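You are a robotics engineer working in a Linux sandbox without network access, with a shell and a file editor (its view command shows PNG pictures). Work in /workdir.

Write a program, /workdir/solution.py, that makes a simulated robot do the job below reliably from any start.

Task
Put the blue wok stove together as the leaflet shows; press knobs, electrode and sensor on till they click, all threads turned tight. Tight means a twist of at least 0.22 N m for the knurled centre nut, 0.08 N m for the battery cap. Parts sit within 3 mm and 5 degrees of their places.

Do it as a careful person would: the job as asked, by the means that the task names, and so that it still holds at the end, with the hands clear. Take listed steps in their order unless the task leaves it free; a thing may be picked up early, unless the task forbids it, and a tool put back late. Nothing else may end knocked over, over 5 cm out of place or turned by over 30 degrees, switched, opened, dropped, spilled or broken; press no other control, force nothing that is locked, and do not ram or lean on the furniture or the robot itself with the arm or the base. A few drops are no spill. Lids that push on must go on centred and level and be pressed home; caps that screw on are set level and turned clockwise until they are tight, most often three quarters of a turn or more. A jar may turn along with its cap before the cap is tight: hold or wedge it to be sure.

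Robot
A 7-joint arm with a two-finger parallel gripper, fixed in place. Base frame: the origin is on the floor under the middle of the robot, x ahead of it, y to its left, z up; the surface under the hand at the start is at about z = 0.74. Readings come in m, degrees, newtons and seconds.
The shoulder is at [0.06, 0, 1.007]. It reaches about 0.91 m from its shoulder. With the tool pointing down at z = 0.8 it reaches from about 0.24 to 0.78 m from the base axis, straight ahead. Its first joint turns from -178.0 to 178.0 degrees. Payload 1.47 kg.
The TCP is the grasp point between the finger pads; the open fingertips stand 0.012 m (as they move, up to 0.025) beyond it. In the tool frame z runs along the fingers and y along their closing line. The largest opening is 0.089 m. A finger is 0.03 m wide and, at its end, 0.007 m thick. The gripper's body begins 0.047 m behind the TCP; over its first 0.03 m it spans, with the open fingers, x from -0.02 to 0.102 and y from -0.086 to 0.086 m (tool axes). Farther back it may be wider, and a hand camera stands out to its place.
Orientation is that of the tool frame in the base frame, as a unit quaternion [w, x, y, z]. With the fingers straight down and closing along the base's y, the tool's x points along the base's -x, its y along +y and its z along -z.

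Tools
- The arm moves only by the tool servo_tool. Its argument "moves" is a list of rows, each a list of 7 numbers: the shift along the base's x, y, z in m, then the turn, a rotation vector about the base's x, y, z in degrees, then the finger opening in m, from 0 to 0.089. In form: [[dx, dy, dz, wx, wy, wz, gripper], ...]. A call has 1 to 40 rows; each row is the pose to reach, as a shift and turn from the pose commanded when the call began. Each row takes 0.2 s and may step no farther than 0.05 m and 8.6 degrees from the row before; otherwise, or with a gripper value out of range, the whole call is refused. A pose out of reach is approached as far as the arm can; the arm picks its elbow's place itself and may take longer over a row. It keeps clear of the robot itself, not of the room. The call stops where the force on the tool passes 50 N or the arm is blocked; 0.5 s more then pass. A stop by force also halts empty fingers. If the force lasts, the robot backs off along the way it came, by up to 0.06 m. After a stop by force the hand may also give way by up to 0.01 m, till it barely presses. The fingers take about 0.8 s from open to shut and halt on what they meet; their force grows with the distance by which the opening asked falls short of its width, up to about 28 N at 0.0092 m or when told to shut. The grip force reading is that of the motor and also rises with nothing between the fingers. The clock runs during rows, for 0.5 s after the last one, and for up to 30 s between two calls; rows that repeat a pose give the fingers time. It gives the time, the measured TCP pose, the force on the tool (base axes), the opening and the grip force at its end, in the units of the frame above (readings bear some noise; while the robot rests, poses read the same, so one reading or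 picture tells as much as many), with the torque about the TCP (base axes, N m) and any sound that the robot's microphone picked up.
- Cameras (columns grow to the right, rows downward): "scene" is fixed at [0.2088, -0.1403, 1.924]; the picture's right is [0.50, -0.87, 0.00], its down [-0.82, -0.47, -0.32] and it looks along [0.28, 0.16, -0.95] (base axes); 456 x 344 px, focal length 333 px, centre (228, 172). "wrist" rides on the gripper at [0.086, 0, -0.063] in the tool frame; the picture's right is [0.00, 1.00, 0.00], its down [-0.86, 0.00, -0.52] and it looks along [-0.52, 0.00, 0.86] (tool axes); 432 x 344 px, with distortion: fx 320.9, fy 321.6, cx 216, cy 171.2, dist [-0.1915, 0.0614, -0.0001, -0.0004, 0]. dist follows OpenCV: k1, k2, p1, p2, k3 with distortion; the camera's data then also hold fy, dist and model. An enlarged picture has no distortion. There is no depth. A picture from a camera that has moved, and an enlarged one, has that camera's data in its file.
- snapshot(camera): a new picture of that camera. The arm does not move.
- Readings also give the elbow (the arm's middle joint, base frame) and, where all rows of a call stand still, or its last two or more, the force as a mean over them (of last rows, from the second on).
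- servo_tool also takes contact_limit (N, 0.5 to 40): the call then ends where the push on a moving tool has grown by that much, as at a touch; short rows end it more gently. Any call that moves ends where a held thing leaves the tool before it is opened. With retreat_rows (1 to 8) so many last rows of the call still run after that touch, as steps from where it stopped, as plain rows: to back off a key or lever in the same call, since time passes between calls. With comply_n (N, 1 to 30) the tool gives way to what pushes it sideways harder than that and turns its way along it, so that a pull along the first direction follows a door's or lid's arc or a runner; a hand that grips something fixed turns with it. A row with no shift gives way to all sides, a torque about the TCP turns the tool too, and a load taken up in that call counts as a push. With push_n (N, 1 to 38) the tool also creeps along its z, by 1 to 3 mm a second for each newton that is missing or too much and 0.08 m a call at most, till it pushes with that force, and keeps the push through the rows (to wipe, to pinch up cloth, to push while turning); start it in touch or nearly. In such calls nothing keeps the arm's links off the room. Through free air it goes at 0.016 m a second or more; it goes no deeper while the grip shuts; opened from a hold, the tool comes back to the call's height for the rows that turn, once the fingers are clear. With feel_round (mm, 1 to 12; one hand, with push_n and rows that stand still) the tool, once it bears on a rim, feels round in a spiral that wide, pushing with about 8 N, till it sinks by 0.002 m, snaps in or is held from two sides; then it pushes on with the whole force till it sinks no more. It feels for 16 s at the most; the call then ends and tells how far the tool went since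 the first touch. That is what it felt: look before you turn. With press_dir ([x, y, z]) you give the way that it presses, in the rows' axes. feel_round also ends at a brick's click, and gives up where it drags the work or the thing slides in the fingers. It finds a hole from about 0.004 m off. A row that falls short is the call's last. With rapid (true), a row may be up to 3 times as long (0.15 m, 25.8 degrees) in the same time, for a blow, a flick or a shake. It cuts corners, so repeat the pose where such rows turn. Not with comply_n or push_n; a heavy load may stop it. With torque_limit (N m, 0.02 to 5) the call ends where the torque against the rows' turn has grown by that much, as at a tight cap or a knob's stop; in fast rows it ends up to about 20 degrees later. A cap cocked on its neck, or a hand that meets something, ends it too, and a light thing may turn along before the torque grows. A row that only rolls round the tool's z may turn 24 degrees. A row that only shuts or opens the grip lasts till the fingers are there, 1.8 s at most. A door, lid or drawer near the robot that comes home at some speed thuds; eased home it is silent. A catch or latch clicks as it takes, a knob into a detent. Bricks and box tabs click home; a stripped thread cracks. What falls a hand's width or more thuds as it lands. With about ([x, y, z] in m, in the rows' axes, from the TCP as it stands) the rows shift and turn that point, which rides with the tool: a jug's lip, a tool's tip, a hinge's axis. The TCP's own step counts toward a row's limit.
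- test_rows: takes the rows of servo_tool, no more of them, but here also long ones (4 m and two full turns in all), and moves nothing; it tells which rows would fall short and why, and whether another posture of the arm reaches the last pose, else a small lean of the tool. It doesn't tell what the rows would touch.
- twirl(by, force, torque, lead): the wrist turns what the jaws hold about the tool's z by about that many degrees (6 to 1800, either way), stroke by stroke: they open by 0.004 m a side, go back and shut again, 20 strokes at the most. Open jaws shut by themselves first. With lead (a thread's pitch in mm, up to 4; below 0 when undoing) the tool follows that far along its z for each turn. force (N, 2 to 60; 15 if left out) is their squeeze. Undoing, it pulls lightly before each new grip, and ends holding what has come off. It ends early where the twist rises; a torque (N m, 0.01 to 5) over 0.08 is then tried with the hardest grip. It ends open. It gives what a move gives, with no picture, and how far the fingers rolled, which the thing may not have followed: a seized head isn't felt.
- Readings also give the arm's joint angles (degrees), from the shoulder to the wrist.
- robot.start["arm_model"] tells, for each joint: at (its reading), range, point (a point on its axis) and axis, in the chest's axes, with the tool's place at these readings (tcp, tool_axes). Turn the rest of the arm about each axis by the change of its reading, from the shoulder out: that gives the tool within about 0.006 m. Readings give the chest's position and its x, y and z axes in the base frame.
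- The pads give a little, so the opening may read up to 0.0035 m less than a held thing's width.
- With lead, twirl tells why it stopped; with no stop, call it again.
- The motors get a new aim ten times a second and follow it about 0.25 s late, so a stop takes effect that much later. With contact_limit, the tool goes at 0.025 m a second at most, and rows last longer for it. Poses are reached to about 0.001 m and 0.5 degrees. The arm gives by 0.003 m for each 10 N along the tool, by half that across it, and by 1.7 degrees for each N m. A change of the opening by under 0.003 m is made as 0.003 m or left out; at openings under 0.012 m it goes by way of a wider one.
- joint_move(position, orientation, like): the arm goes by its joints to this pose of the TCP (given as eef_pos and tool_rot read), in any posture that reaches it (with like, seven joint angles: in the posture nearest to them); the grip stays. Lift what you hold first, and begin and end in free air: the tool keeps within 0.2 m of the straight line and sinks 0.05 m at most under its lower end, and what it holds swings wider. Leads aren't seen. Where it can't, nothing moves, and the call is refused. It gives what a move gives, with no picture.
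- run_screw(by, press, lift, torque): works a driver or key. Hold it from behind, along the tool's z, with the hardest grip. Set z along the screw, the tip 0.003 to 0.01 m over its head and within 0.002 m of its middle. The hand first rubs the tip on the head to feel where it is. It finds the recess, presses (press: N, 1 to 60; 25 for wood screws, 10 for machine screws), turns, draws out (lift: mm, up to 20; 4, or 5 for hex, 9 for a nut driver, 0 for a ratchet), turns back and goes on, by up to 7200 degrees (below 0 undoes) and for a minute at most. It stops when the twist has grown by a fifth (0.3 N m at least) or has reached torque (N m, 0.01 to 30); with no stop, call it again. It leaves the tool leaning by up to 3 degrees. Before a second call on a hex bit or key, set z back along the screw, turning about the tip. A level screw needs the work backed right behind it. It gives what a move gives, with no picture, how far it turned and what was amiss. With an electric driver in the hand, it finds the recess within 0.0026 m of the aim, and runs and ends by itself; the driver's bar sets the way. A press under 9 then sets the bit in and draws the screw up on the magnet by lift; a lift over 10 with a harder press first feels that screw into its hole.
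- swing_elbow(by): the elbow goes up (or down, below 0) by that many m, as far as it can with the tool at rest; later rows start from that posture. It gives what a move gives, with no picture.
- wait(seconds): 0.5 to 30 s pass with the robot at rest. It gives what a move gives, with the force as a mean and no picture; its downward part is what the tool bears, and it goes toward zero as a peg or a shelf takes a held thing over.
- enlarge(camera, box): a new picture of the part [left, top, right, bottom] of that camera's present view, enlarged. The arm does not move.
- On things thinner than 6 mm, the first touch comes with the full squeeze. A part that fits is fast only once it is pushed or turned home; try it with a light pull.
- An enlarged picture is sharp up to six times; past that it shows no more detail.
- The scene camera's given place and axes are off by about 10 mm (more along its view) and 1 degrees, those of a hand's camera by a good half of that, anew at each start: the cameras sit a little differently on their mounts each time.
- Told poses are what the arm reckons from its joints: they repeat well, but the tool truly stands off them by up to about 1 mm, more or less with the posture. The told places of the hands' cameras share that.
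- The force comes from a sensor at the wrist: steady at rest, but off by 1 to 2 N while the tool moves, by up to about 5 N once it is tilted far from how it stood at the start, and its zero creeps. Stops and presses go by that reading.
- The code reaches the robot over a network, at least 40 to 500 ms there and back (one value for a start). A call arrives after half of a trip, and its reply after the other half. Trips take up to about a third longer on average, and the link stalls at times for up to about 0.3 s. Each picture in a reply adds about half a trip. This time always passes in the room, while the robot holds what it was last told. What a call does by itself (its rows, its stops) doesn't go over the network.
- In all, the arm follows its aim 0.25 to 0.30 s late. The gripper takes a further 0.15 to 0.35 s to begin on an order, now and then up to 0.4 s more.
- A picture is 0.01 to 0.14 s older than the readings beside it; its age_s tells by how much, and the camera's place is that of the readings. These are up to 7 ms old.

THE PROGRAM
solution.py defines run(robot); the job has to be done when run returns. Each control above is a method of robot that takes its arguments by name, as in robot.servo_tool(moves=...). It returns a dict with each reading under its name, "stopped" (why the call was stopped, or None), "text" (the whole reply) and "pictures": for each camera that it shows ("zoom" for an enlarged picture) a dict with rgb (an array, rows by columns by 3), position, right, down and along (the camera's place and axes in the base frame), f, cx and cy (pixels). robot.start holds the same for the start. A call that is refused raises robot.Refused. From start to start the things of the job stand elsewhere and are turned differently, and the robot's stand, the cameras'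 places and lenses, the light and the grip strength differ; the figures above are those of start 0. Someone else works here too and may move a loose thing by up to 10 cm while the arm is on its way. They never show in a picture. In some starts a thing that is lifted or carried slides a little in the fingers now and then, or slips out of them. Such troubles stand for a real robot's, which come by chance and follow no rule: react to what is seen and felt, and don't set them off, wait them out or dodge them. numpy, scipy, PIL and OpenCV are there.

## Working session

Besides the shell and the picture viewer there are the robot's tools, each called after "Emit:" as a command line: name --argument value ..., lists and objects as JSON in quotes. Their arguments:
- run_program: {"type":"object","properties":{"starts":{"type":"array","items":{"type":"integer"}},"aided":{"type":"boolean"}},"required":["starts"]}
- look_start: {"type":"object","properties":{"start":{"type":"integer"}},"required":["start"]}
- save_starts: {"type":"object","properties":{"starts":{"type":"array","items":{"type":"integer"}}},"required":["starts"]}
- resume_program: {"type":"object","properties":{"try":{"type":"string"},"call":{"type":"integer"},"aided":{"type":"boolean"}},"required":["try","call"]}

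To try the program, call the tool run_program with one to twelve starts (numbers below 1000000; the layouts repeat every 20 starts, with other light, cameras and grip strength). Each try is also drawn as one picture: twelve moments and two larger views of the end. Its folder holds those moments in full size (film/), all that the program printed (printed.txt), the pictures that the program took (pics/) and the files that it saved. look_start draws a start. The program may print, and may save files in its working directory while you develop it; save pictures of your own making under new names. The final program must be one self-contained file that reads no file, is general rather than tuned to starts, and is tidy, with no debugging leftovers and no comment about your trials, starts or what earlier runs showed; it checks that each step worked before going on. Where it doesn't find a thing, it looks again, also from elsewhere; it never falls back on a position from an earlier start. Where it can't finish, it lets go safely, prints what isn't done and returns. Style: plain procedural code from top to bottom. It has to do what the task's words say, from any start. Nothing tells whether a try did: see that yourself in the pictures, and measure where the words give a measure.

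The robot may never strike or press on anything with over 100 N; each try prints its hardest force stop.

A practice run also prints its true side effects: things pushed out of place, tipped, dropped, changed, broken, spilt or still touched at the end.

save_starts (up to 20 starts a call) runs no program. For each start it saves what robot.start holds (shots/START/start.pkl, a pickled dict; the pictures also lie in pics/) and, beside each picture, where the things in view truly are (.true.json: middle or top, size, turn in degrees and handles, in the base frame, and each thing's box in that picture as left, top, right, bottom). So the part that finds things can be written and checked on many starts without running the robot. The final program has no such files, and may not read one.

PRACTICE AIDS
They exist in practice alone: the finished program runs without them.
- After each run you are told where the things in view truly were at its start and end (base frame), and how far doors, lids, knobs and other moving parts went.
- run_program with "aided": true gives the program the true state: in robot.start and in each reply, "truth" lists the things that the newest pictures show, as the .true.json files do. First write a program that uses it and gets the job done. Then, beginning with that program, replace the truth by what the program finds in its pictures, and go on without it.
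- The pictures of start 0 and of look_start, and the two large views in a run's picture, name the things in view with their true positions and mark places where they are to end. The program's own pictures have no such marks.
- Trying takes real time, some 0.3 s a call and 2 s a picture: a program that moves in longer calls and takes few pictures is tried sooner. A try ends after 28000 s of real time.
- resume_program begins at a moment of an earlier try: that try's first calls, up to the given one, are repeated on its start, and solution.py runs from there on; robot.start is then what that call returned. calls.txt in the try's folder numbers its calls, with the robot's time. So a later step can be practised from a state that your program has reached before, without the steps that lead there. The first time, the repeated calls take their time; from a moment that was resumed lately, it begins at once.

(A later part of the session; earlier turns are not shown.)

```bash
cd /workdir && cat src/p3_motion.py
```

```text
# ---------------------------------------------------------------------------------------------
# Moving the arm and taking pictures
# ---------------------------------------------------------------------------------------------

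SHOULDER = np.array([60.0, 0.0, 1007.0])
DOWN = np.diag([-1.0, 1.0, -1.0])
WIDE_OPEN = 88.0

# What the program knows: the robot's last readings, its camera, and where the things are.
state = SimpleNamespace()


def note(reply):
    """Keep the readings of a reply."""
    w, x, y, z = reply["tool_rot"]
    state.told_place = np.array(reply["eef_pos"]) * 1000
    state.hand = pose(state.told_place - state.offset,
                      axes=Rotation.from_quat([x, y, z, w]).as_matrix())
    state.opening = reply["width"] * 1000
    state.clicked |= "snap" in reply["text"] or "click" in reply["text"]
    state.slipped |= "left the tool" in reply["text"]
    state.force = np.array(reply["ft_force"])  #DBG
    state.reply = reply  #DBG
    if len(reply['text'].split('\n')) and any(k in reply['text'] for k in ('sound', 'heard', 'click', 'thud', 'crack')): trace('   HEARD', [l for l in reply['text'].split('\n') if any(k in l for k in ('sound', 'heard', 'click', 'thud', 'crack'))])  #DBG
    if reply.get('stopped') and 'as was asked' not in reply['stopped'] and 'torque asked' not in reply['stopped']: trace('   stopped:', reply['stopped'], state.force)  #DBG
    return reply


def bearing(place):
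    """The direction in which the shoulder sees a place."""
    return heading(place[:2] - SHOULDER[:2])


def hand_yaw(hand):
    return heading(hand[:3, 1]) - 90


def hand_axes(yaw, lean):
    """The fingers point down, then lean backwards about their closing line, and turn by yaw."""
    return turn([0, 0, yaw]) @ turn([0, lean, 0]) @ DOWN


def wrist_roll(hand):
    """The hand's yaw from the arm's plane; the last joint cannot take it through zero."""
    return (hand_yaw(hand) - bearing(apply(hand, [0, 0, -247]))) % 360


def spare_reach(hand):
    """How much farther the arm could stretch with the hand held like this."""
    along = hand[:3, 2]
    flange = apply(hand, [0, 0, -247]) - SHOULDER
    out = towards(heading(flange))
    out = out - along * (out @ along)
    return 648.8 - float(length(flange - 76 * out / length(out)))


def reachable(hand):
    nearest = length(apply(hand, [[0, 0, 0], [0, 0, -247], [100, 0, -90]])[:, :2]).min()
    return spare_reach(hand) > 6 and 10 < wrist_roll(hand) < 350 and nearest > 215


def within_reach(hand):
    """A pose drawn in towards the robot as far as the arm's length demands."""
    return pose(-towards(bearing(hand[:3, 3])) * 1.2 * max(0, 4 - spare_reach(hand))) @ hand


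def follow(path, **options):
    """Lead the tool through poses that lie one row apart, until something stops it."""
    while True:
        rows = []
        while len(rows) < min(len(path), 40):
            change = turn_between(state.hand, path[len(rows)])
            if length(change) > 165:
                break
            rows.append([*((path[len(rows)] - state.hand)[:3, 3] / 1000), *change, state.asked / 1000])
        reply = note(state.robot.servo_tool(moves=np.array(rows).tolist(), **options))
        reached, path = path[len(rows) - 1], path[len(rows):]
        if reply["stopped"] or not path or not arrived(reached, 4):
            return reply


def arrived(target, within):
    return (length((state.hand - target)[:3, 3]) < within
            and length(turn_between(state.hand, target)) < within / 3)


def line(start, end, stride):
    """Poses at most a stride apart on the straight way from one pose to another."""
    shift, change = (end - start)[:3, 3], turn_between(start, end)
    count = int(max(1, np.ceil(length(shift) / stride), np.ceil(length(change) / 7)))
    return [pose(start[:3, 3] + shift * t, axes=turn(change * t) @ start[:3, :3])
            for t in np.arange(1, count + 1) / count]


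def move(target, stride=30.0, **options):
    return follow(line(state.hand, target, stride), **options)


def move_exactly(target):
    """Go straight to a pose, and make up for what the arm then still lacks."""
    for _ in range(3):
        reply = follow(line(state.hand, target, 20) + [target])
        if reply["stopped"] or arrived(target, 0.45):
            break
    return arrived(target, 2)


def set_opening(opening):
    state.asked = float(np.clip(opening, 0, WIDE_OPEN))
    return follow([state.hand])


def holding():
    return state.asked == 0 and state.opening > 2 and not state.slipped


def grip_unchanged():
    """Whether the fingers stand as when they shut; a part that tips in them pries them apart."""
    return holding() and abs(state.opening - state.shut_on) < 2.5


def swing(target):
    """Go by the joints to a pose high in the air, with the elbow over the arm's plane."""
    x, y, z, w = Rotation.from_matrix(target[:3, :3]).as_quat()
    like = [bearing(apply(target, [0, 0, -247])), 10, 0, 90, 0, 70, 180 - wrist_roll(target)]
    try:
        note(state.robot.joint_move(position=((target[:3, 3] + state.offset) / 1000).tolist(),
                                    orientation=[float(w), float(x), float(y), float(z)],
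                                    like=[float(angle) for angle in like]))
    except state.robot.Refused:
        return False
    return arrived(target, 6)


def arc(start, end):
    """Poses on a way round the robot that keeps within reach and within the wrist's range."""
    polar = []
    for hand in (start, end):
        place, yaw = hand[:3, 3], hand_yaw(hand)
        roll = wrist_roll(hand) + wrap(yaw - bearing(place) - wrist_roll(hand))
        lean = turn_between(pose(axes=DOWN), pose(yaw=-yaw) @ hand)
        polar.append(np.array([bearing(place), length(place[:2] - SHOULDER[:2]), place[2], roll, *lean]))
    fine = []
    for t in np.linspace(0, 1, 240):
        angle, radius, height, roll, *lean = polar[0] + (polar[1] - polar[0]) * t
        place = SHOULDER * [1, 1, 0] + radius * towards(angle) + [0, 0, height]
        fine.append(within_reach(pose(place, angle + roll, turn(lean) @ DOWN)))
    effort = np.cumsum([0] + [max(length((b - a)[:3, 3]) / 42, length(turn_between(a, b)) / 7.2)
                              for a, b in zip(fine, fine[1:])])
    marks = np.r_[0.4, np.arange(1.1, effort[-1] - 1, 0.95), effort[-1] - 0.9, effort[-1] - 0.3]
    return [fine[np.searchsorted(effort, mark)] for mark in marks if effort[-1] > 2] + line(
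        fine[-2 if effort[-1] > 2 else 0], fine[-1], 40)


def clearance(hand, opening, cloud):
    """The least distance, up to 25, between the hand and the table or a cloud of points."""
    boxes = np.vstack([finger_boxes(opening), BODY_BOXES])
    local = (cloud - hand[:3, 3]) @ hand[:3, :3]
    x, y, z = local.T
    local = local[(np.abs(y) < 115) & (((np.abs(x) < 41) & (z < 50)) | ((np.abs(x) < 135) & (z < -22)))]
    outside = np.maximum(boxes[:, 0] - local[:, None], local[:, None] - boxes[:, 1])
    gaps = np.sqrt(np.einsum("ijk,ijk->ij", *[np.maximum(outside, 0)] * 2))
    lowest = (boxes * hand[2, :3]).min(1).sum(1).min() + hand[2, 3]
    return float(min(gaps.min(initial=25), 8 * (lowest - TABLE)))


def cloud_without(name=None):
    """Points on all the known things but one."""
    return np.vstack([np.zeros((0, 3))] + [apply(thing.frame, thing.form.hull)
                                           for key, thing in state.things.items() if key != name])


def travel(target, carried=None):
    """Go up, across and down to a pose, high enough for the hand and what it carries."""
    cloud = cloud_without(carried)
    load = np.zeros((1, 3))
    if carried:
        load = apply(state.in_hand, state.things[carried].form.hull)
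        load = load[some(len(load), 150)]
    for height in max(state.hand[2, 3], target[2, 3]) + np.arange(0, 300, 15):
        start, end = (raised(hand, height - hand[2, 3]) for hand in (state.hand, target))
        way = arc(start, end)
        if all(passes(hand, load, cloud) for hand in way[1:-1]):
            break
    trace('   travel at', round(height - TABLE), len(way))  #DBG
    up = line(state.hand, start, 20 if carried else 35) if height > state.hand[2, 3] + 1 else []
    down = line(end, target, 30) if height > target[2, 3] + 1 else []
    up, way, down = ([within_reach(hand) for hand in leg] for leg in (up, way, down))
    for leg in (up, way, down + [target]) if carried else [up + way + down + [target]]:
        if leg and (follow(leg)["stopped"] or (carried and not grip_unchanged())):
            trace('   INTERRUPTED', vec(inverse(target) @ state.hand), state.opening)  #DBG
            return False
    if not arrived(target, 2): trace('   NOT ARRIVED', vec(inverse(target) @ state.hand), state.reply['joint angles'])  #DBG
    return arrived(target, 4)


def rise_clear():
    """Take the hand up, well over everything on the table."""
    height = TABLE + 330 - state.hand[2, 3]
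    if height > 0:
        follow([within_reach(hand) for hand in line(state.hand, raised(state.hand, height), 30)])


def passes(hand, load, cloud):
    """Whether the hand and its load keep well over everything near them."""
    points = apply(hand, load)
    low, high = points.min(0) - 45, points.max(0) + 45
    under = ((cloud[:, :2] > low[:2]) & (cloud[:, :2] < high[:2])).all(1)
    return (cloud[under, 2].max(initial=TABLE) < points[:, 2].min() - 30
            and clearance(hand, max(state.opening, state.asked), cloud) > 20)


def take_picture(box):
    """An enlarged picture from the wrist; its camera's place also tells the hand's pose finely."""
    picture = state.robot.enlarge(camera="wrist", box=[float(edge) for edge in box])
    state.truth = picture.get('truth')  #DBG
    picture = picture["pictures"]["zoom"]
    state.hand = told_camera(picture) @ inverse(CAMERA_MOUNT)
    state.offset = state.told_place - state.hand[:3, 3]
    picture["opening"] = state.opening
    record(picture)  #DBG
    return picture


def ready(picture):
    return new_shot(picture, state.calibration, state.wood)


def quarter_pictures():
    width, height = state.picture_size
    return [take_picture([x * width, y * height, (x + 0.53) * width, (y + 0.53) * height])
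            for x in (0.001, 0.469) for y in (0.001, 0.469)]


def look(points=None, margin=0.0):
    """A picture of the whole view, or enlarged to hold some points with a margin round them."""
    half = state.picture_size / 2 - 1
    centre = state.picture_size / 2
    if points is not None:
        seen = apply(inverse(state.hand @ CAMERA_MOUNT @ state.calibration), points)
        depth = np.maximum(seen[:, 2:], 30)
        rays = seen[:, :2] / depth
        pixels = centre + state.focal * rays / (1 + 0.17 * (rays ** 2).sum(1, keepdims=True))
        pad = margin * state.focal / depth.min() + 4
        low, high = np.maximum(pixels.min(0) - pad, 0), np.minimum(pixels.max(0) + pad, 2 * centre)
        half = half * np.clip(((high - low) / 2 / half).max(), 0.25, 1)
        centre = np.clip((low + high) / 2, half + 0.5, 2 * centre - half - 0.5)
    return ready(take_picture([*(centre - half), *(centre + half)]))


def viewpoint(place, distance, yaw, lean):
    """The hand's pose from which its camera looks at a place from a distance."""
    camera = pose(axes=hand_axes(yaw, lean)) @ CAMERA_MOUNT
    return pose(place - camera[:3, 2] * distance - camera[:3, 3], axes=hand_axes(yaw, lean))
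```

```bash
cd /workdir && cat src/p4_survey.py
```

```text
# ---------------------------------------------------------------------------------------------
# Finding the things, and how the camera sits on the hand
# ---------------------------------------------------------------------------------------------

FOUND = 0.35
ALL_ROUND = np.arange(0, 360, 8)
ON_TABLE = pose((0, 0, TABLE))
LOOSE_KINDS = ["shield", "pan", "burner", "large ring", "small ring", "knob", "nut", "collar",
               "battery", "burner cap", "battery cap"]
COPIES = {"knob": 3, "support": 4}


def names_of(kind):
    return [f"{kind} {n + 1}" for n in range(COPIES[kind])] if kind in COPIES else [kind]


def kind_of(name):
    return name.rstrip(" 0123456789")


def remember(name, frame):
    state.things[name] = SimpleNamespace(form=SHAPES[kind_of(name)], frame=frame)


def neighbours(name, frame):
    """The other known things that may hide some of a thing at a pose."""
    radius = SHAPES[kind_of(name)].radius
    return [(thing.form, thing.frame) for key, thing in state.things.items()
            if key not in (name, "leaflet")
            and length((thing.frame - frame)[:2, 3]) < thing.form.radius + radius + 110]


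def from_above(place, distance=580):
    """Four pictures of the table round a place, or none if the arm cannot get there."""
    angle = bearing(place)
    if not swing(viewpoint([*place[:2], TABLE], distance, angle + 180, 31.2)):
        return []
    return quarter_pictures()


def table_bearing():
    """The direction of the blue things in the scene camera's picture."""
    picture = state.robot.snapshot(camera="scene")["pictures"]["scene"]
    shot = new_shot(picture, np.eye(4), wood_tint([picture]))
    places = grid(spread(900, 8), spread(900, 8), [TABLE])
    places = places[np.abs(length(places[:, :2] - SHOULDER[:2]) - 525) < 275]
    places = places[in_picture(shot, project(shot, places))]
    blue = places[sample(shot.paints[BLUE], project(shot, places)[:, None])[:, 0] > 128]
    return float(np.median([bearing(place) for place in blue])) if len(blue) else 0.0


def survey(middle, turns=(-54, -18, 18, 54), radius=520):
    """Sets of pictures from a row of places over the table."""
    views = [from_above(SHOULDER + radius * towards(middle + angle)) for angle in turns]
    return [view for view in views if view]


def stove_in(shots, guess):
    """The stove's pose as one view shows it, free to lean and rise, and its agreement."""
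    form = SHAPES["stove"]
    frame, _ = settle(form, guess, shots, (), 24, 3, (-6, -3, 0, 3, 6))
    frame = fit(form, frame, shots, (10, 10, 15, 1, 1, 2), reaches=(12, 8, 4))
    return frame, float(agreement(form, frame, shots)[0])


def find_stove(views):
    """The stove's rough pose in a survey, or None."""
    form = SHAPES["stove"]
    shots = [shot for view in views for shot in view]
    for guess in likely_poses(form, ON_TABLE, ALL_ROUND, shots, 3, SHOULDER, 850):
        view = min(views, key=lambda view: length((view[0].camera - guess)[:2, 3]))
        frame, score = stove_in(view, guess)
        trace('stove', vec(frame), score)  #DBG
        if score > 0.45:
            return pose((*frame[:2, 3], TABLE), heading(frame[:3, 0]))
    return None


def calibrate(views, guess):
    """Find how the camera sits on the hand from views of the stove; gives the stove's pose."""
    form = SHAPES["stove"]
    corners = grid((-150, 100), (-100, 100), [55])
    seen = []
    for view in views:
        if visible_share(view, form, guess) > 0.7:
            frame, score = stove_in(view, guess)
            trace('  view', vec(frame), score)  #DBG
            if score > 0.45:
                seen.append((view, apply(inverse(view[0].camera) @ frame, corners)))
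    if len(seen) < 3:
        return None

    def misfits(change):
        stove = apply(guess @ step([*change[:2], 0, 0, 0, change[2]]), corners)
        gaps = [apply(view[0].told @ step(change[3:]), points) - stove for view, points in seen]
        return np.r_[np.ravel(gaps), change[3:] / [4, 4, 8, 0.7, 0.7, 0.7]]

    change = least_squares(misfits, np.zeros(9), loss="soft_l1").x
    shots = [shot for view, _ in seen for shot in view]
    for shot in shots:
        shot.camera = shot.told @ step(change[3:])
    frame = fit(form, guess @ step([*change[:2], 0, 0, 0, change[2]]), shots, (5, 5, 0, 0, 0, 2),
                reaches=(6, 4, 3, 2), camera_freedom=(5, 5, 9, 1, 1, 1))
    state.calibration = inverse(shots[0].told) @ shots[0].camera
    for view in views:
        for shot in view:
            shot.camera = shot.told @ state.calibration
    trace('calibrated', change[3:], vec(state.calibration), vec(frame), agreement(form, frame, shots))  #DBG
    return frame if agreement(form, frame, shots)[0] > 0.5 else None


def visible_share(shots, form, frame):
    points = apply(frame, form.hull[some(len(form.hull), 200)])
    return np.any([visible(shot, points, ()) for shot in shots], 0).mean()


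def views_round(stove):
    """Sets of close pictures of the stove from four sides."""
    middle = apply(stove, [-35, 0, 50])
    views = []
    for roll in (45, 135, 225, 315):
        if swing(viewpoint(middle, 310, bearing(middle) + roll, 0)):
            views.append([ready(picture) for picture in quarter_pictures()])
    return views


def unoccupied(name, frame):
    """Whether no other known thing stands where a thing is thought to be."""
    form = SHAPES[kind_of(name)]
    cloud = cloud_without(name)
    cloud = apply(inverse(frame), cloud[cloud[:, 2] < TABLE + 60])
    low, high = form.hull.min(0) * 0.65, form.hull.max(0) * 0.65
    return not ((cloud[:, :2] > low[:2]) & (cloud[:, :2] < high[:2])).all(1).any()


def standing_poses(name, shots):
    """The poses, best first, at which pictures show a thing standing on the table."""
    kind = kind_of(name)
    form = SHAPES[kind]
    yaws = {"rack": ALL_ROUND, "holder": ALL_ROUND[ALL_ROUND < 180]}.get(kind, [0])
    half, spacing = (8, 2) if form.radius < 50 else (12, 3) if len(yaws) > 1 else (24, 3)
    found = []
    for guess in likely_poses(form, ON_TABLE, yaws, shots, 8 if form.radius < 50 else 5, SHOULDER, 950):
        if unoccupied(name, guess):
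            frame, score = settle(form, guess, shots, neighbours(name, guess), half, spacing,
                                  (0,) if len(yaws) == 1 else (-6, -3, 0, 3, 6))
            if score > FOUND and unoccupied(name, frame):
                found.append((score, frame))
                if score > 0.65:
                    break
    trace('  found', name, [(vec(frame)[[0, 1, 5]], round(score, 2)) for score, frame in found])  #DBG
    return [frame for _, frame in sorted(found, key=lambda item: -item[0])]


def find_supports(shots, names):
    """Find which way round the rack stands, and the supports that are in it."""
    rack, form = state.things["rack"], SHAPES["support"]
    ways = []
    for frame in (rack.frame, rack.frame @ pose((-44, 0, 0), 180)):
        found = []
        for place in RACK_PLACES:
            others = [(rack.form, frame)] + [(form, frame @ p) for p in RACK_PLACES if p is not place]
            found.append(settle(form, frame @ place, shots, others, 4, 1.3, (-1.5, 1.5)))
        ways.append((frame, sorted(found, key=lambda item: -item[1])[:len(names)]))
    rack.frame, found = max(ways, key=lambda way: sum(score for _, score in way[1]))
    found.sort(key=lambda item: length(item[0][:2, 3] - SHOULDER[:2]))
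    for name, (frame, score) in zip(names, found):
        trace('  found', name, vec(frame)[[0, 1, 5]], round(score, 2))  #DBG
        if score > 0.25:
            remember(name, frame)


def find_probes(shots, names):
    """Find the holes of the holder in which the electrode and the sensor stand."""
    holder = state.things["holder"]
    for name in names:
        frame, score = max((settle(SHAPES[name], holder.frame @ place, shots, [(holder.form, holder.frame)], 3, 1)
                            for place in HOLDER_PLACES), key=lambda item: item[1])
        trace('  found', name, vec(frame)[[0, 1, 5]], round(score, 2))  #DBG
        if score > 0.3:
            remember(name, frame)


def find_leaflet(shots):
    stove = state.things["stove"].frame[:3, 3]
    form, behind = SHAPES["leaflet"], stove + 270 * towards(bearing(stove))
    for guess in likely_leaflet_poses(shots, bearing(stove) + spread(48, 3), behind, 260):
        frame = fit(form, guess, shots, (20, 20, 0, 0, 0, 5), reaches=(20, 12, 6, 3))
        if agreement(form, frame, shots)[0] > 0.5:
            remember("leaflet", frame)
            trace('  found leaflet', vec(frame)[[0, 1, 5]])  #DBG
            return


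def missing(kind=None):
    """The things, or those of one kind, whose places are not known."""
    return [name for name in ["leaflet", "rack", "holder", *PLACES]
            if name not in state.things and kind in (None, kind_of(name))]


def find_stand(name, kinds, find_contents, shots):
    """Find the rack or the holder, which is known by its contents, and find those."""
    wanted = sum((missing(kind) for kind in kinds), [])
    if name in state.things and wanted:
        find_contents(shots, wanted)
    elif name not in state.things:
        for frame in standing_poses(name, shots):
            remember(name, frame)
            find_contents(shots, wanted)
            if not wanted or any(content in state.things for content in wanted):
                break
            del state.things[name]


def find_things(shots):
    """Search pictures for the things whose places are not known."""
    if missing("leaflet"):
        find_leaflet(shots)
    find_stand("rack", ["support"], find_supports, shots)
    find_stand("holder", SOCKETS, find_probes, shots)
    for kind in LOOSE_KINDS:
        for name in missing(kind):
            for frame in standing_poses(name, shots)[:1]:
                remember(name, frame)


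SURVEYS = (((-54, -18, 18, 54), 520), ((-72, -36, 0, 36, 72), 450), ((-45, -10, 25, 60), 570))


def look_over_table():
    """Find the stove, calibrate the camera on it, and find all the other things."""
    move(raised(state.hand, max(0, TABLE + 380 - state.hand[2, 3])))
    state.middle = table_bearing()
    views = []
    for turns, radius in SURVEYS:
        pictures = survey(state.middle, turns, radius)
        if not views:
            state.wood = wood_tint(sum(pictures, []))
        views += [[ready(picture) for picture in view] for view in pictures]
        if "stove" not in state.things:
            stove = find_stove(views)
            if stove is not None:
                stove = calibrate(views + views_round(stove), stove)
            if stove is None:
                continue
            remember("stove", stove)
        find_things(sum(views, []))
        if not missing():
            break
    state.table_top = cv2.convexHull(np.float32([thing.frame[:2, 3] for thing in state.things.values()]))


def forget_what_has_moved(shots):
    """Forget the loose things that pictures should show where they were, but do not."""
    for name, thing in list(state.things.items()):
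        if name not in ("stove", "leaflet", *state.fitted) and visible_share(shots, thing.form, thing.frame) > 0.8:
            frame, score = settle(thing.form, thing.frame, shots, neighbours(name, thing.frame), 3, 1)
            if score < 0.25:
                trace('  MOVED', name, round(score, 2))  #DBG
                del state.things[name]


def shots_over(place):
    """Pictures from high over a place, or from as near to that as the arm gets."""
    radius = np.clip(length(place[:2] - SHOULDER[:2]), 380, 600)
    return [ready(picture) for picture in from_above(SHOULDER + radius * towards(bearing(place)), 520)]


def locate(name):
    """See to it that a part's place is known: look where it was last, then everywhere."""
    if name in state.things:
        return True
    state.asked = WIDE_OPEN
    rise_clear()
    places = [] if state.last_seen is None else [state.last_seen]
    places += [SHOULDER + radius * towards(state.middle + angle) for turns, radius in SURVEYS[:2] for angle in turns]
    for place in places:
        shots = shots_over(place)
        if shots:
            forget_what_has_moved(shots)
            find_things(shots)
        if name in state.things:
            return True
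    raise Stop(name)  #DBG
    return False


def find_stove_again():
    """Find the stove after it has been moved; the parts that are on it have gone along."""
    stove = state.things["stove"]
    state.asked = WIDE_OPEN
    rise_clear()
    shots = shots_over(stove.frame[:3, 3])
    guesses = likely_poses(stove.form, ON_TABLE, ALL_ROUND, shots, 3, stove.frame[:3, 3], 220) if shots else []
    found = [settle(stove.form, guess, shots, [(state.things[name].form, guess @ PLACES[name]) for name in state.fitted],
                    15, 1.5, spread(6, 1.5)) for guess in [stove.frame, *guesses] if shots]
    frame, score = max(found, key=lambda item: item[1], default=(None, 0))
    trace('  STOVE AGAIN', frame is not None and vec(inverse(stove.frame) @ frame)[[0, 1, 5]], score)  #DBG
    if score > FOUND:
        change = frame @ inverse(stove.frame)
        for thing in [stove] + [state.things[name] for name in state.fitted]:
            thing.frame = change @ thing.frame
        state.stove_moved = False
    return not state.stove_moved
```

```bash
cd /workdir && cat src/p5_job.py
```

```text
# ---------------------------------------------------------------------------------------------
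# The parts, and how to hold them
# ---------------------------------------------------------------------------------------------

def part(seat, entry, band, width, wall=0.0, play=6.0, touch=8.0, give=0.0):
    """How a kind of part is handled.

    seat, entry: the height of its foot when it is home, and when it first meets the stove.
    band, width: between which heights over its foot it is gripped, and how wide it is there.
    wall: how far from its axis that is, for a part that is held by its wall.
    play: how much wider the fingers open.
    touch: the force in N that ends its way down.  give: how far it then is still to be driven.
    """
    return SimpleNamespace(seat=seat, entry=entry, band=band, width=width, wall=wall, play=play,
                           touch=touch, give=give)


PARTS = {
    "pan": part(46, 104, (5, 18), 5.6, wall=63, touch=4),
    "collar": part(49, 104, (3, 18), 30),
    "burner": part(67, 104, (17, 28), 35.5),
    "nut": part(95, 104, (3, 14), 33.6, play=9, give=8),
    "large ring": part(79, 116, (6, 26), 16.8, wall=52.6, touch=5),
    "small ring": part(83, 116, (8, 20), 56, play=4),
    "burner cap": part(109, 116, (2.5, 13), 42),
    "electrode": part(52.3, 64, (22, 42), 13, give=1.5),
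    "sensor": part(52.3, 64, (22, 42), 13, give=1.5),
    "shield": part(40, 108, (34, 60), 5.5, wall=94.85, touch=4),
    "support": part(40, 66, (72, 100), 6, touch=5),
    "battery": part(40, 72, (35, 50), 14.4),
    "battery cap": part(64, 90, (14, 31), 29.6, play=9, give=4),
    "knob": part(47, 60, (4, 19), 33.4, touch=16),
}
TIGHT = {"nut": 0.32, "battery cap": 0.13}
PITCH = 2.0
SUPPORT_POISE = -7.0
STROKE = 110
LEANS = (0, 7, -7, 14, -14, 20, -20, 26, -26, 32, -32, 38, 44, 50)
SHIFTS = (0, 6, -6, 10, -10)


def spec_of(name):
    return PARTS[kind_of(name)]


def is_flat(name):
    return kind_of(name) == "support"


def leaflet_order():
    """The parts in the leaflet's order, each with its place on the stove."""
    order = [(name, pose()) for name in ("pan", "collar", "burner", "nut", "large ring",
                                         "small ring", "burner cap")]
    order += [(name, pose((*place, 0))) for name, place in SOCKETS.items()]
    order += [("shield", pose()), *zip(names_of("support"), SLOTS)]
    order += [(name, pose((*TUBE, 0))) for name in ("battery", "battery cap")]
    order += [(name, pose((*place, 0))) for name, place in zip(names_of("knob"), VALVES)]
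    return {name: raised(place, spec_of(name).seat) for name, place in order}


PLACES = leaflet_order()


def seat_of(name):
    return state.things["stove"].frame @ PLACES[name]


def grip_on(spec, lean, side, shift, cant):
    """The hand's pose in the frame of a part that it holds; no finger goes under the band."""
    middle, angle = np.mean(spec.band), np.radians(lean)
    depth = (middle - spec.band[0] - 16 * abs(np.sin(angle))) / np.cos(angle)
    height = middle + (spec.width / 2 + 7) * abs(np.sin(np.radians(cant)))
    return (pose((shift, side * spec.wall, height), axes=hand_axes(0, lean) @ turn([cant, 0, 0]))
            @ pose((0, 0, depth - fingertips(spec.width))))


def pick_opening(spec):
    return spec.width + 14


def rise_over(name):
    """How far the hand must rise from its grip on a part to be clear of it."""
    return state.things[name].form.height - spec_of(name).band[0] + 25


def cloud_near(frame, without):
    cloud = cloud_without(without)
    return cloud[length(cloud[:, :2] - frame[:2, 3]) < 270]


def awkwardness(hand, opening, rise, cloud):
    """A cost for coming down to a pose from a height over it; infinite if that cannot be done."""
    if not (reachable(hand) and reachable(raised(hand, rise))):
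        return np.inf
    gap = min(clearance(raised(hand, height), opening, cloud) for height in (0, 30))
    if gap < 0.7:
        return np.inf
    roll = abs(wrist_roll(hand) - 180)
    stretch = max(0, 15 - spare_reach(raised(hand, rise + 30)))
    return 20 / min(gap, 16) + roll / 120 + max(0, roll - 140) / 5 + stretch / 5


def grips_for(spec, cants):
    """The ways to hold a part, each with a cost for leaning and for a small hold, cheapest first."""
    grips = []
    sides, shifts = ((1, -1), [0]) if spec.wall else ([0], SHIFTS)
    for lean, side, shift, cant in grid(LEANS, sides, shifts, cants):
        grip = grip_on(spec, lean, side, shift, cant)
        x, _, z = apply(inverse(grip), grid([0], [0], np.arange(*spec.band, 0.5))).T
        purchase = 0.5 * np.sum((np.abs(x) < 14.5) & (z < fingertips(spec.width)))
        if purchase >= 4:
            grips.append((abs(lean) / 4 + abs(shift) / 4 + abs(cant) + 20 / purchase, grip))
    return sorted(grips, key=lambda item: item[0])


def plan(name, seat, square=False, cants=(0,)):
    """The best hand poses for taking a part and for putting it at a seat, or None."""
    thing, spec = state.things[name], spec_of(name)
    near_thing, near_seat = cloud_near(thing.frame, name), cloud_near(seat, name)
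    spins = [pose(yaw=yaw) for yaw in range(0, 360, 5)]
    if is_flat(name):
        spins = [pose((SUPPORT_POISE, 0, 0), yaw) for yaw in (0, 180)]
    best, best_cost = None, np.inf
    for cost, grip in grips_for(spec, cants)[:1 if square else None]:
        if cost + 5 > best_cost:
            break
        picks, puts = ([frame @ spin @ grip for spin in spins] for frame in (thing.frame, seat))
        pick_costs = np.array([awkwardness(hand, pick_opening(spec), rise_over(name), near_thing) for hand in picks])
        if np.isinf(pick_costs).all():
            continue
        put_costs = [awkwardness(hand, spec.width + spec.play, spec.entry - spec.seat + 25, near_seat)
                     for hand in puts]
        if square:
            put_costs = np.mean([np.roll(put_costs, n) for n in range(STROKE // 5 + 1)], 0)
        costs = cost + pick_costs[:, None] + put_costs
        if is_flat(name):
            costs[~np.eye(2, dtype=bool)] = np.inf
        if costs.min() < best_cost:
            i, j = np.unravel_index(costs.argmin(), costs.shape)
            best, best_cost = (picks[i], puts[j]), costs.min()
            info = (round(np.degrees(np.arcsin(-grip[0, 2]))), np.sign(grip[1, 3]), round(apply(inverse(grip), [0, 0, np.mean(spec.band)])[0]), round(wrist_roll(picks[i])), round(wrist_roll(puts[j])), round(clearance(picks[i], pick_opening(spec), near_thing), 1), round(clearance(puts[j], spec.width + spec.play, near_seat), 1))  #DBG
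    trace('  plan', name, best and [float(x) for x in info], round(best_cost, 1))  #DBG
    return best


def free_spot(name):
    """A pose on the table, clear of everything and in easy reach, for a part to stand at."""
    thing = state.things[name]
    places = grid(spread(700, 15), spread(700, 15)) + SHOULDER[:2]
    places = places[[cv2.pointPolygonTest(state.table_top, tuple(place), False) > 0 for place in places]]
    room = cKDTree(cloud_without(name)[:, :2]).query(places)[0] - thing.form.radius
    costs = (3 * np.maximum(90 - room, 0) + np.abs(length(places - SHOULDER[:2]) - 450) / 2
             + length(places - thing.frame[:2, 3]) / 10)
    return pose((*places[costs.argmin()], TABLE))


# ---------------------------------------------------------------------------------------------
# Picking up and putting down
# ---------------------------------------------------------------------------------------------

def look_at(name, margin=10.0):
    thing = state.things[name]
    return look(apply(thing.frame, thing.form.hull), margin)


def lose_sight_of(name):
    """Forget where a thing is, but keep where to look for it first."""
    state.last_seen = state.things.pop(name).frame[:3, 3]
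    trace('  LOST', name, state.last_seen, peek(name))  #DBG


def go_beside(name, frame):
    """Bring the camera to where it sees the face of a support."""
    middle = apply(frame, state.things[name].form.middle)
    travel(min((viewpoint(middle, 230, heading(frame[:3, 0]) + side, 0) for side in (90, -90)),
               key=lambda hand: abs(wrist_roll(hand) - 180) + 360 * (not reachable(hand))))


def inspect(name, seat):
    """Measure how a part stands at a seat, where it may lean or be held up; tells if it is there."""
    thing, flat = state.things[name], is_flat(name)
    thing.frame = seat
    shot = look_at(name, 14)
    others = neighbours(name, seat)
    if flat:
        guesses = [seat @ step([0, 0, 0, 0, angle, 0]) for angle in spread(15, 1)]
        shifts = grid(spread(5, 1), spread(2, 1), range(0, 16, 2)) @ seat[:3, :3].T
    else:
        guesses, shifts = [seat], grid(spread(2, 1), spread(2, 1), np.arange(-3, 10, 0.5))
    thing.frame = fit(thing.form, best_pose(thing.form, guesses, [shot], others, shifts), [shot],
                      (2, 2, 0, 2, 2, 1) if flat else (2, 2, 2, 2, 2, 0), others)
    score = agreement(thing.form, thing.frame, [shot], others)[0]
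    trace('  ended' if length((seat - seat_of(name))[:3, 3]) < 5 else '  side', apply(thing.frame, thing.form.middle) - apply(seat, thing.form.middle), round(tilt(thing.frame), 1), round(score, 2), truth_gap(name, thing.frame))  #DBG
    keep(shot, name + ' ended', [(thing.form, thing.frame)])  #DBG
    return score > 0.25


def take_hold(name, hand):
    """Come down on a part, see exactly where it is, and shut the fingers on it."""
    thing, spec = state.things[name], spec_of(name)
    grip = inverse(thing.frame) @ hand
    state.asked = pick_opening(spec)
    if is_flat(name) and tilt(thing.frame) < 1:
        go_beside(name, thing.frame)
        if not inspect(name, thing.frame):
            return False
    if not travel(raised(thing.frame @ grip, rise_over(name))):
        return False
    shot = look_at(name)
    others = neighbours(name, thing.frame)
    if is_flat(name):
        frame = fit(thing.form, thing.frame, [shot], (0, 2, 0, 0, 0, 2), others)
    else:
        frame, _ = settle(thing.form, thing.frame, [shot], others, 5, 0.7)
    score = agreement(thing.form, frame, [shot], others)[0]
    trace('  hover', vec(inverse(thing.frame) @ frame)[[0, 1, 5]], round(score, 2), truth_gap(name, frame))  #DBG
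    keep(shot, name + ' hover', [(thing.form, frame)])  #DBG
    if score < 0.3:
        return False
    thing.frame, hand = frame, frame @ grip
    move_exactly(raised(hand, rise_over(name) - 20))
    move(hand, 4, contact_limit=7)
    trace('  down', vec(inverse(hand) @ state.hand), state.force)  #DBG
    if arrived(hand, 3):
        state.slipped = False
        set_opening(0)
        state.shut_on = state.opening
        trace('  shut', round(state.opening, 1), state.force)  #DBG
        if holding() and abs(state.opening - spec.width) < 4:
            return True
    let_go(name)
    return False


def let_go(name, play=None):
    spec = spec_of(name)
    set_opening(max(spec.width, state.opening if holding() else 0) + (play or spec.play))
    move(within_reach(raised(state.hand, rise_over(name))), 10)


def pads():
    return state.hand @ pose((0, 0, 15))


def grasp(name, hand):
    """Take hold of a part, and note how it sits in the fingers."""
    if not take_hold(name, hand):
        lose_sight_of(name)
        return False
    thing = state.things[name]
    state.taken_from = thing.frame
    if is_flat(name):
        in_hand = inverse(state.hand) @ thing.frame
        side = np.sign(in_hand[1, 1])
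        up = in_hand[:3, 2] * [1, 0, 1] / length(in_hand[[0, 2], 2])
        state.in_hand = pose(in_hand[:3, 3] * [1, 0, 1], axes=np.c_[np.cross([0, side, 0], up), [0, side, 0], up])
    else:
        shot = look_at(name)
        others = neighbours(name, thing.frame)
        thing.frame, _ = settle(thing.form, thing.frame, [shot], others, 8 if spec_of(name).wall else 2, 0.5)
        state.in_hand = inverse(state.hand) @ thing.frame
        seen, score = fit_held(name, shot, thing.frame)
        state.seen_in_hand = inverse(state.hand) @ seen
        trace('  held', vec(inverse(state.taken_from) @ thing.frame)[:2], 'free', vec(state.seen_in_hand @ inverse(state.in_hand)), round(score, 2))  #DBG
        keep(shot, name + ' held', [(thing.form, thing.frame)])  #DBG
    return True


def comes_free(height, force):
    """Lift what is held, unless it is fast; then the hand goes back to where it was."""
    begin = state.hand
    fast = move(raised(begin, height), height / 7, contact_limit=force)["stopped"] and holding()
    if fast:
        trace('  fast after', round(state.hand[2, 3] - begin[2, 3], 1), state.force)  #DBG
        move(begin, 2, contact_limit=force + 5)
    return not fast


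def still_held(name):
    """Whether a part is still between the fingers."""
    state.things[name].frame = state.hand @ state.in_hand
    if not holding():
        lose_sight_of(name)
    return holding()


def fit_held(name, shot, guess):
    """The pose near a guess, and its agreement, of a part that can slide between the pads."""
    form = state.things[name].form
    others = neighbours(name, guess)
    frame = fit(form, guess, [shot], (3, 1, 3, 1, 3, 1), others, pads(), reaches=(8, 5, 3, 2))
    return frame, float(agreement(form, frame, [shot], others)[0])


def measure_slide(name, view):
    """See how far a part has slid in the fingers since it was last looked at."""
    thing = state.things[name]
    before = state.hand @ state.seen_in_hand
    swung = [pads() @ step([0, 0, 0, 0, angle, 0]) @ inverse(pads()) @ before for angle in spread(12, 3)]
    shifts = grid(spread(7, 0.7), [0], np.arange(-4, 15, 0.7)) @ state.hand[:3, :3].T
    thing.frame = best_pose(thing.form, swung, [view], neighbours(name, before), shifts)
    shot = look(np.vstack([apply(frame, thing.form.hull) for frame in (before, thing.frame)]), 8)
    unmoved, slid = fit_held(name, shot, before), fit_held(name, shot, thing.frame)
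    seen = slid[0] if slid[1] > 1.1 * unmoved[1] + 0.02 else unmoved[0]
    slide = inverse(state.hand) @ seen @ inverse(state.seen_in_hand)
    if length((seen - before)[:3, 3]) > 0.8 or length(turn_between(before, seen)) > 0.8:
        state.in_hand, state.seen_in_hand = slide @ state.in_hand, slide @ state.seen_in_hand
    thing.frame = state.hand @ state.in_hand
    trace('  slide', vec(pose((0, 0, -15)) @ slide @ pose((0, 0, 15))), round(unmoved[1], 2), round(slid[1], 2), truth_gap(name, thing.frame))  #DBG
    keep(shot, name + ' carried', [(thing.form, seen)])  #DBG


def stove_from_here(view):
    """The stove's pose as a picture from close by shows it, or None if it has been moved."""
    stove = state.things["stove"]
    others = neighbours("stove", stove.frame)
    frame = best_pose(stove.form, [stove.frame], [view], others, grid(spread(2, 0.5), spread(2, 0.5), [0]))
    frame = fit(stove.form, frame, [view], (1, 1, 0, 0, 0, 0.1), others, pose(state.hand[:3, 3]))
    shifts = grid(spread(105, 3), spread(105, 3), [0])
    scores = agreement(stove.form, frame, [view], others, shifts)
    here, elsewhere = scores[length(shifts) < 1].max(), scores[length(shifts) > 5].max()
    trace('  stove', vec(inverse(stove.frame) @ frame)[[0, 1, 5]], round(here, 2), round(here / elsewhere, 2))  #DBG
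    keep(view, 'stove', [(stove.form, frame)])  #DBG
    state.stove_moved = here < 1.2 * elsewhere
    return None if state.stove_moved else frame


def feeling_pattern(name):
    """Where round its aim a part is tried in turn, if it meets a rim."""
    if is_flat(name):
        return [(x - 1, y, 0) for y in (0, 2, -2) for x in sorted(spread(15, 3), key=abs)]
    return [(0, 0, 0)] * 2 + [radius * towards(angle) for radius in (1.3, 2.6) for angle in (0, 180, 90, 270)]


def hand_for(name, seat):
    """The hand's pose that brings a held part to a seat; a round part keeps its turn."""
    if not is_flat(name):
        seat = seat @ pose(yaw=heading((inverse(seat) @ state.hand @ state.in_hand)[:3, 0]))
    return seat @ inverse(state.in_hand)


def off_centre(name):
    """Whether a part sits so askew in the fingers that the wrist cannot turn it on its axis."""
    middle = apply(state.in_hand, state.things[name].form.middle)
    return length(middle[:2]) > 1.5 or tilt(state.in_hand) < 177.5


def carry(name, hand, depth):
    """Take a held part to where it hangs over a seat that lies some depth down."""
    arrived_there = travel(raised(hand, depth + (36 if is_flat(name) else 22)), name)
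    return still_held(name) and arrived_there


def lower(name, seat, depth, give=0.0):
    """Let a held part down to a seat, trying all round it if the part meets a rim.

    The camera sees only the edge of a held support and cannot tell how far it has slid, so that
    counts as seated as soon as its foot is surely under the rim.
    """
    unseen_slide, slack = (28, depth - 2) if is_flat(name) else (0, 2.5)
    for attempt, offset in enumerate(feeling_pattern(name)):
        if attempt and not is_flat(name):
            measure_slide(name, look())
        hand = hand_for(name, seat @ pose(offset))
        move_exactly(raised(hand, depth + 3 + unseen_slide))
        for _ in range(2):
            if not holding() or state.hand[2, 3] < hand[2, 3] + give + 2.5:
                break
            move(raised(hand, -4), 2, contact_limit=spec_of(name).touch)
        height = state.hand[2, 3] - hand[2, 3] - give
        trace('  lowered', np.round(offset, 1), vec(inverse(hand) @ state.hand)[:2], round(height, 1), state.force)  #DBG
        if not still_held(name):
            return False
        if height < slack:
            return True
        move(raised(state.hand, hand[2, 3] + depth + 6 + unseen_slide - state.hand[2, 3]), 5)
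    return False


def set_down(name, seat, hand):
    """Put a held part on the table or back in its stand, and let go of it."""
    in_stand = seat[2, 3] > TABLE + 4
    if not (grip_unchanged() and carry(name, hand, 22 if in_stand else 6)):
        if holding():
            ease_down(name, hand)
        return
    if not is_flat(name):
        measure_slide(name, look())
    if not (in_stand and lower(name, seat, 22)) and holding():
        hand = hand_for(name, seat)
        move_exactly(raised(hand, max(10, state.hand[2, 3] - hand[2, 3] - 18)))
        move(raised(hand, -4), 2, contact_limit=spec_of(name).touch)
    if name in state.things and still_held(name):
        let_go(name)
        state.things[name].frame = seat


def ease_down(name, hand):
    """Lower a part that hangs askew in the fingers until it touches, and let go of it there."""
    trace('  EASE DOWN', state.opening)  #DBG
    hanging = 2 * state.things[name].form.radius
    if length((state.hand - hand)[:2, 3]) > 10:
        state.in_hand, state.shut_on = pose((0, 0, hanging)) @ state.in_hand, state.opening
        travel(raised(hand, hanging + 20), name)
    move(raised(state.hand, hand[2, 3] - state.hand[2, 3]), 5, contact_limit=10)
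    state.things[name].frame = hand @ state.in_hand
    let_go(name, play=25)
    lose_sight_of(name)


def bring_nearer(name):
    """Move a part to where the hand can take it squarely."""
    spot = free_spot(name)
    hands = plan(name, spot, cants=(0, 3, -3, 5, -5))
    if hands and grasp(name, hands[0]):
        if not comes_free(35, 15):
            let_go(name)
        elif still_held(name):
            set_down(name, spot, hands[1])


# ---------------------------------------------------------------------------------------------
# Fitting and fastening
# ---------------------------------------------------------------------------------------------

def put_on_stove(name, hand):
    """Set a held part on its place; it is still held afterwards, unless it has slipped out."""
    spec = spec_of(name)
    depth = spec.entry - spec.seat
    if not carry(name, hand, depth):
        return False
    view = look()
    stove = stove_from_here(view)
    if stove is None:
        return False
    if not is_flat(name):
        measure_slide(name, view)
    if name in TIGHT and off_centre(name):
        return False
    return lower(name, stove @ PLACES[name], depth, spec.give)


def push_till_click(forces):
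    """Push straight down, harder each time, until the part clicks home."""
    for attempt, force in enumerate(forces):
        if not state.clicked:
            if attempt:
                move(raised(state.hand, 2))
            move(raised(state.hand, -24), 1.5, contact_limit=force)
            trace('  pushed', force, round(state.hand[2, 3] - TABLE, 1), state.force)  #DBG
    return state.clicked


def upright_hands(place, opening):
    """The poses all round of a hand that points straight down with its fingertips at a place."""
    return [raised(pose(place, yaw, DOWN), fingertips(opening)) for yaw in range(0, 360, 5)]


def press_knob(name):
    """Press a knob home with the tips of the shut fingers."""
    thing = state.things[name]
    cloud = cloud_near(thing.frame, name)
    hand = min(upright_hands(apply(thing.frame, [0, 0, thing.form.height]), 0),
               key=lambda hand: awkwardness(raised(hand, -3), 0, 30, cloud))
    set_opening(0)
    return travel(raised(hand, 8)) and push_till_click((36, 40))


def start_thread(name):
    """Turn a held nut or cap under a light push, until a pull shows that its thread has taken."""
    begin = state.hand
    for _ in range(3):
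        move(state.hand @ pose(yaw=STROKE), push_n=4, torque_limit=TIGHT[name])
        trace('  started', round(state.hand[2, 3] - begin[2, 3], 1), round(wrap(hand_yaw(begin) - hand_yaw(state.hand))), state.force, state.reply['stopped'])  #DBG
        if not comes_free(7, 9):
            return True
        move_exactly(raised(begin, 2))
    return False


def screw_tight(name):
    """Turn a held nut or cap clockwise, stroke by stroke, until it twice resists the full twist."""
    spec, begin = spec_of(name), state.hand
    if not start_thread(name):
        return False
    begin = raised(begin, state.hand[2, 3] - begin[2, 3])
    left = max(0, apply(state.hand, state.in_hand[:3, 3])[2] - seat_of(name)[2, 3])
    turned_by, stops = 0.0, 0
    for _ in range(round(360 * spec.give / PITCH / STROKE) + 8):
        set_opening(spec.width + spec.play)
        move_exactly(raised(begin, -min(PITCH * turned_by / 360, left)))
        reply = note(state.robot.twirl(by=STROKE, force=20, torque=TIGHT[name], lead=PITCH))
        turned_by += wrap(hand_yaw(begin) - hand_yaw(state.hand))
        stops = stops + 1 if "torque" in (reply["stopped"] or "") else 0
        if stops == 2:
            break
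    set_opening(spec.width + spec.play)
    trace('  screwed', round(turned_by + STROKE), stops, round(left, 1))  #DBG
    return stops == 2


def sits_right(name):
    """Look at a part that has been let go, and tell whether it is at its place."""
    thing = state.things[name]
    if is_flat(name):
        go_beside(name, seat_of(name))
    stove = stove_from_here(look())
    seat = seat_of(name) if stove is None else stove @ PLACES[name]
    if not inspect(name, seat):
        lose_sight_of(name)
        return False
    gap = apply(thing.frame, thing.form.middle) - apply(seat, thing.form.middle)
    return length(gap[:2]) < 2.7 and abs(gap[2]) < 3 and tilt(thing.frame) < (2 if is_flat(name) else 3.5)


def fasten(name):
    """Let go of a part that has been put on, after making it fast in its own way."""
    state.clicked = False
    if name in TIGHT:
        fast = screw_tight(name)
    else:
        fast = name not in SOCKETS or push_till_click((25, 35))
    if not fast and holding():
        return False
    let_go(name)
    if kind_of(name) == "knob":
        fast = press_knob(name)
        move(raised(state.hand, 25), 10)
        set_opening(60)
    if fast and (name in SOCKETS or kind_of(name) == "knob"):
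        state.things[name].frame = seat_of(name)
        return True
    return sits_right(name) and fast


def fit_part(name):
    """One attempt at taking a part, putting it on the stove and fastening it there."""
    if (state.stove_moved and not find_stove_again()) or not locate(name):
        return False
    hands = plan(name, seat_of(name), square=name in TIGHT)
    if hands is None:
        bring_nearer(name)
        return False
    if not grasp(name, hands[0]):
        return False
    if comes_free(35, 15):
        placed = still_held(name) and put_on_stove(name, hands[1])
    else:
        placed = length((state.taken_from - seat_of(name))[:2, 3]) < 4
    if placed and fasten(name):
        return True
    if holding() and grip_unchanged() and not comes_free(35, 15):
        let_go(name)
    elif name in state.things and state.asked == 0 and still_held(name):
        set_down(name, state.taken_from, hands[0])
    return False


def run(robot):
    state.robot, state.things, state.fitted = robot, {}, []
    state.offset, state.calibration, state.asked = np.zeros(3), np.eye(4), WIDE_OPEN
    state.last_seen = None
    state.stove_moved = state.clicked = state.slipped = False
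    wrist = robot.start["pictures"]["wrist"]
    state.picture_size, state.focal = np.array(wrist["rgb"].shape[1::-1], float), wrist["f"]
    note(robot.start)
    look_over_table()
    for name in PLACES:
        trace('==', name, state.reply['clock'])  #DBG
        if not any(fit_part(name) for _ in range(8)):
            break
        state.fitted.append(name)
    rise_clear()
    undone = [name for name in PLACES if name not in state.fitted]
    print("Not done: " + ", ".join(undone) if undone else "The stove is put together.")
    finale()  #DBG
```

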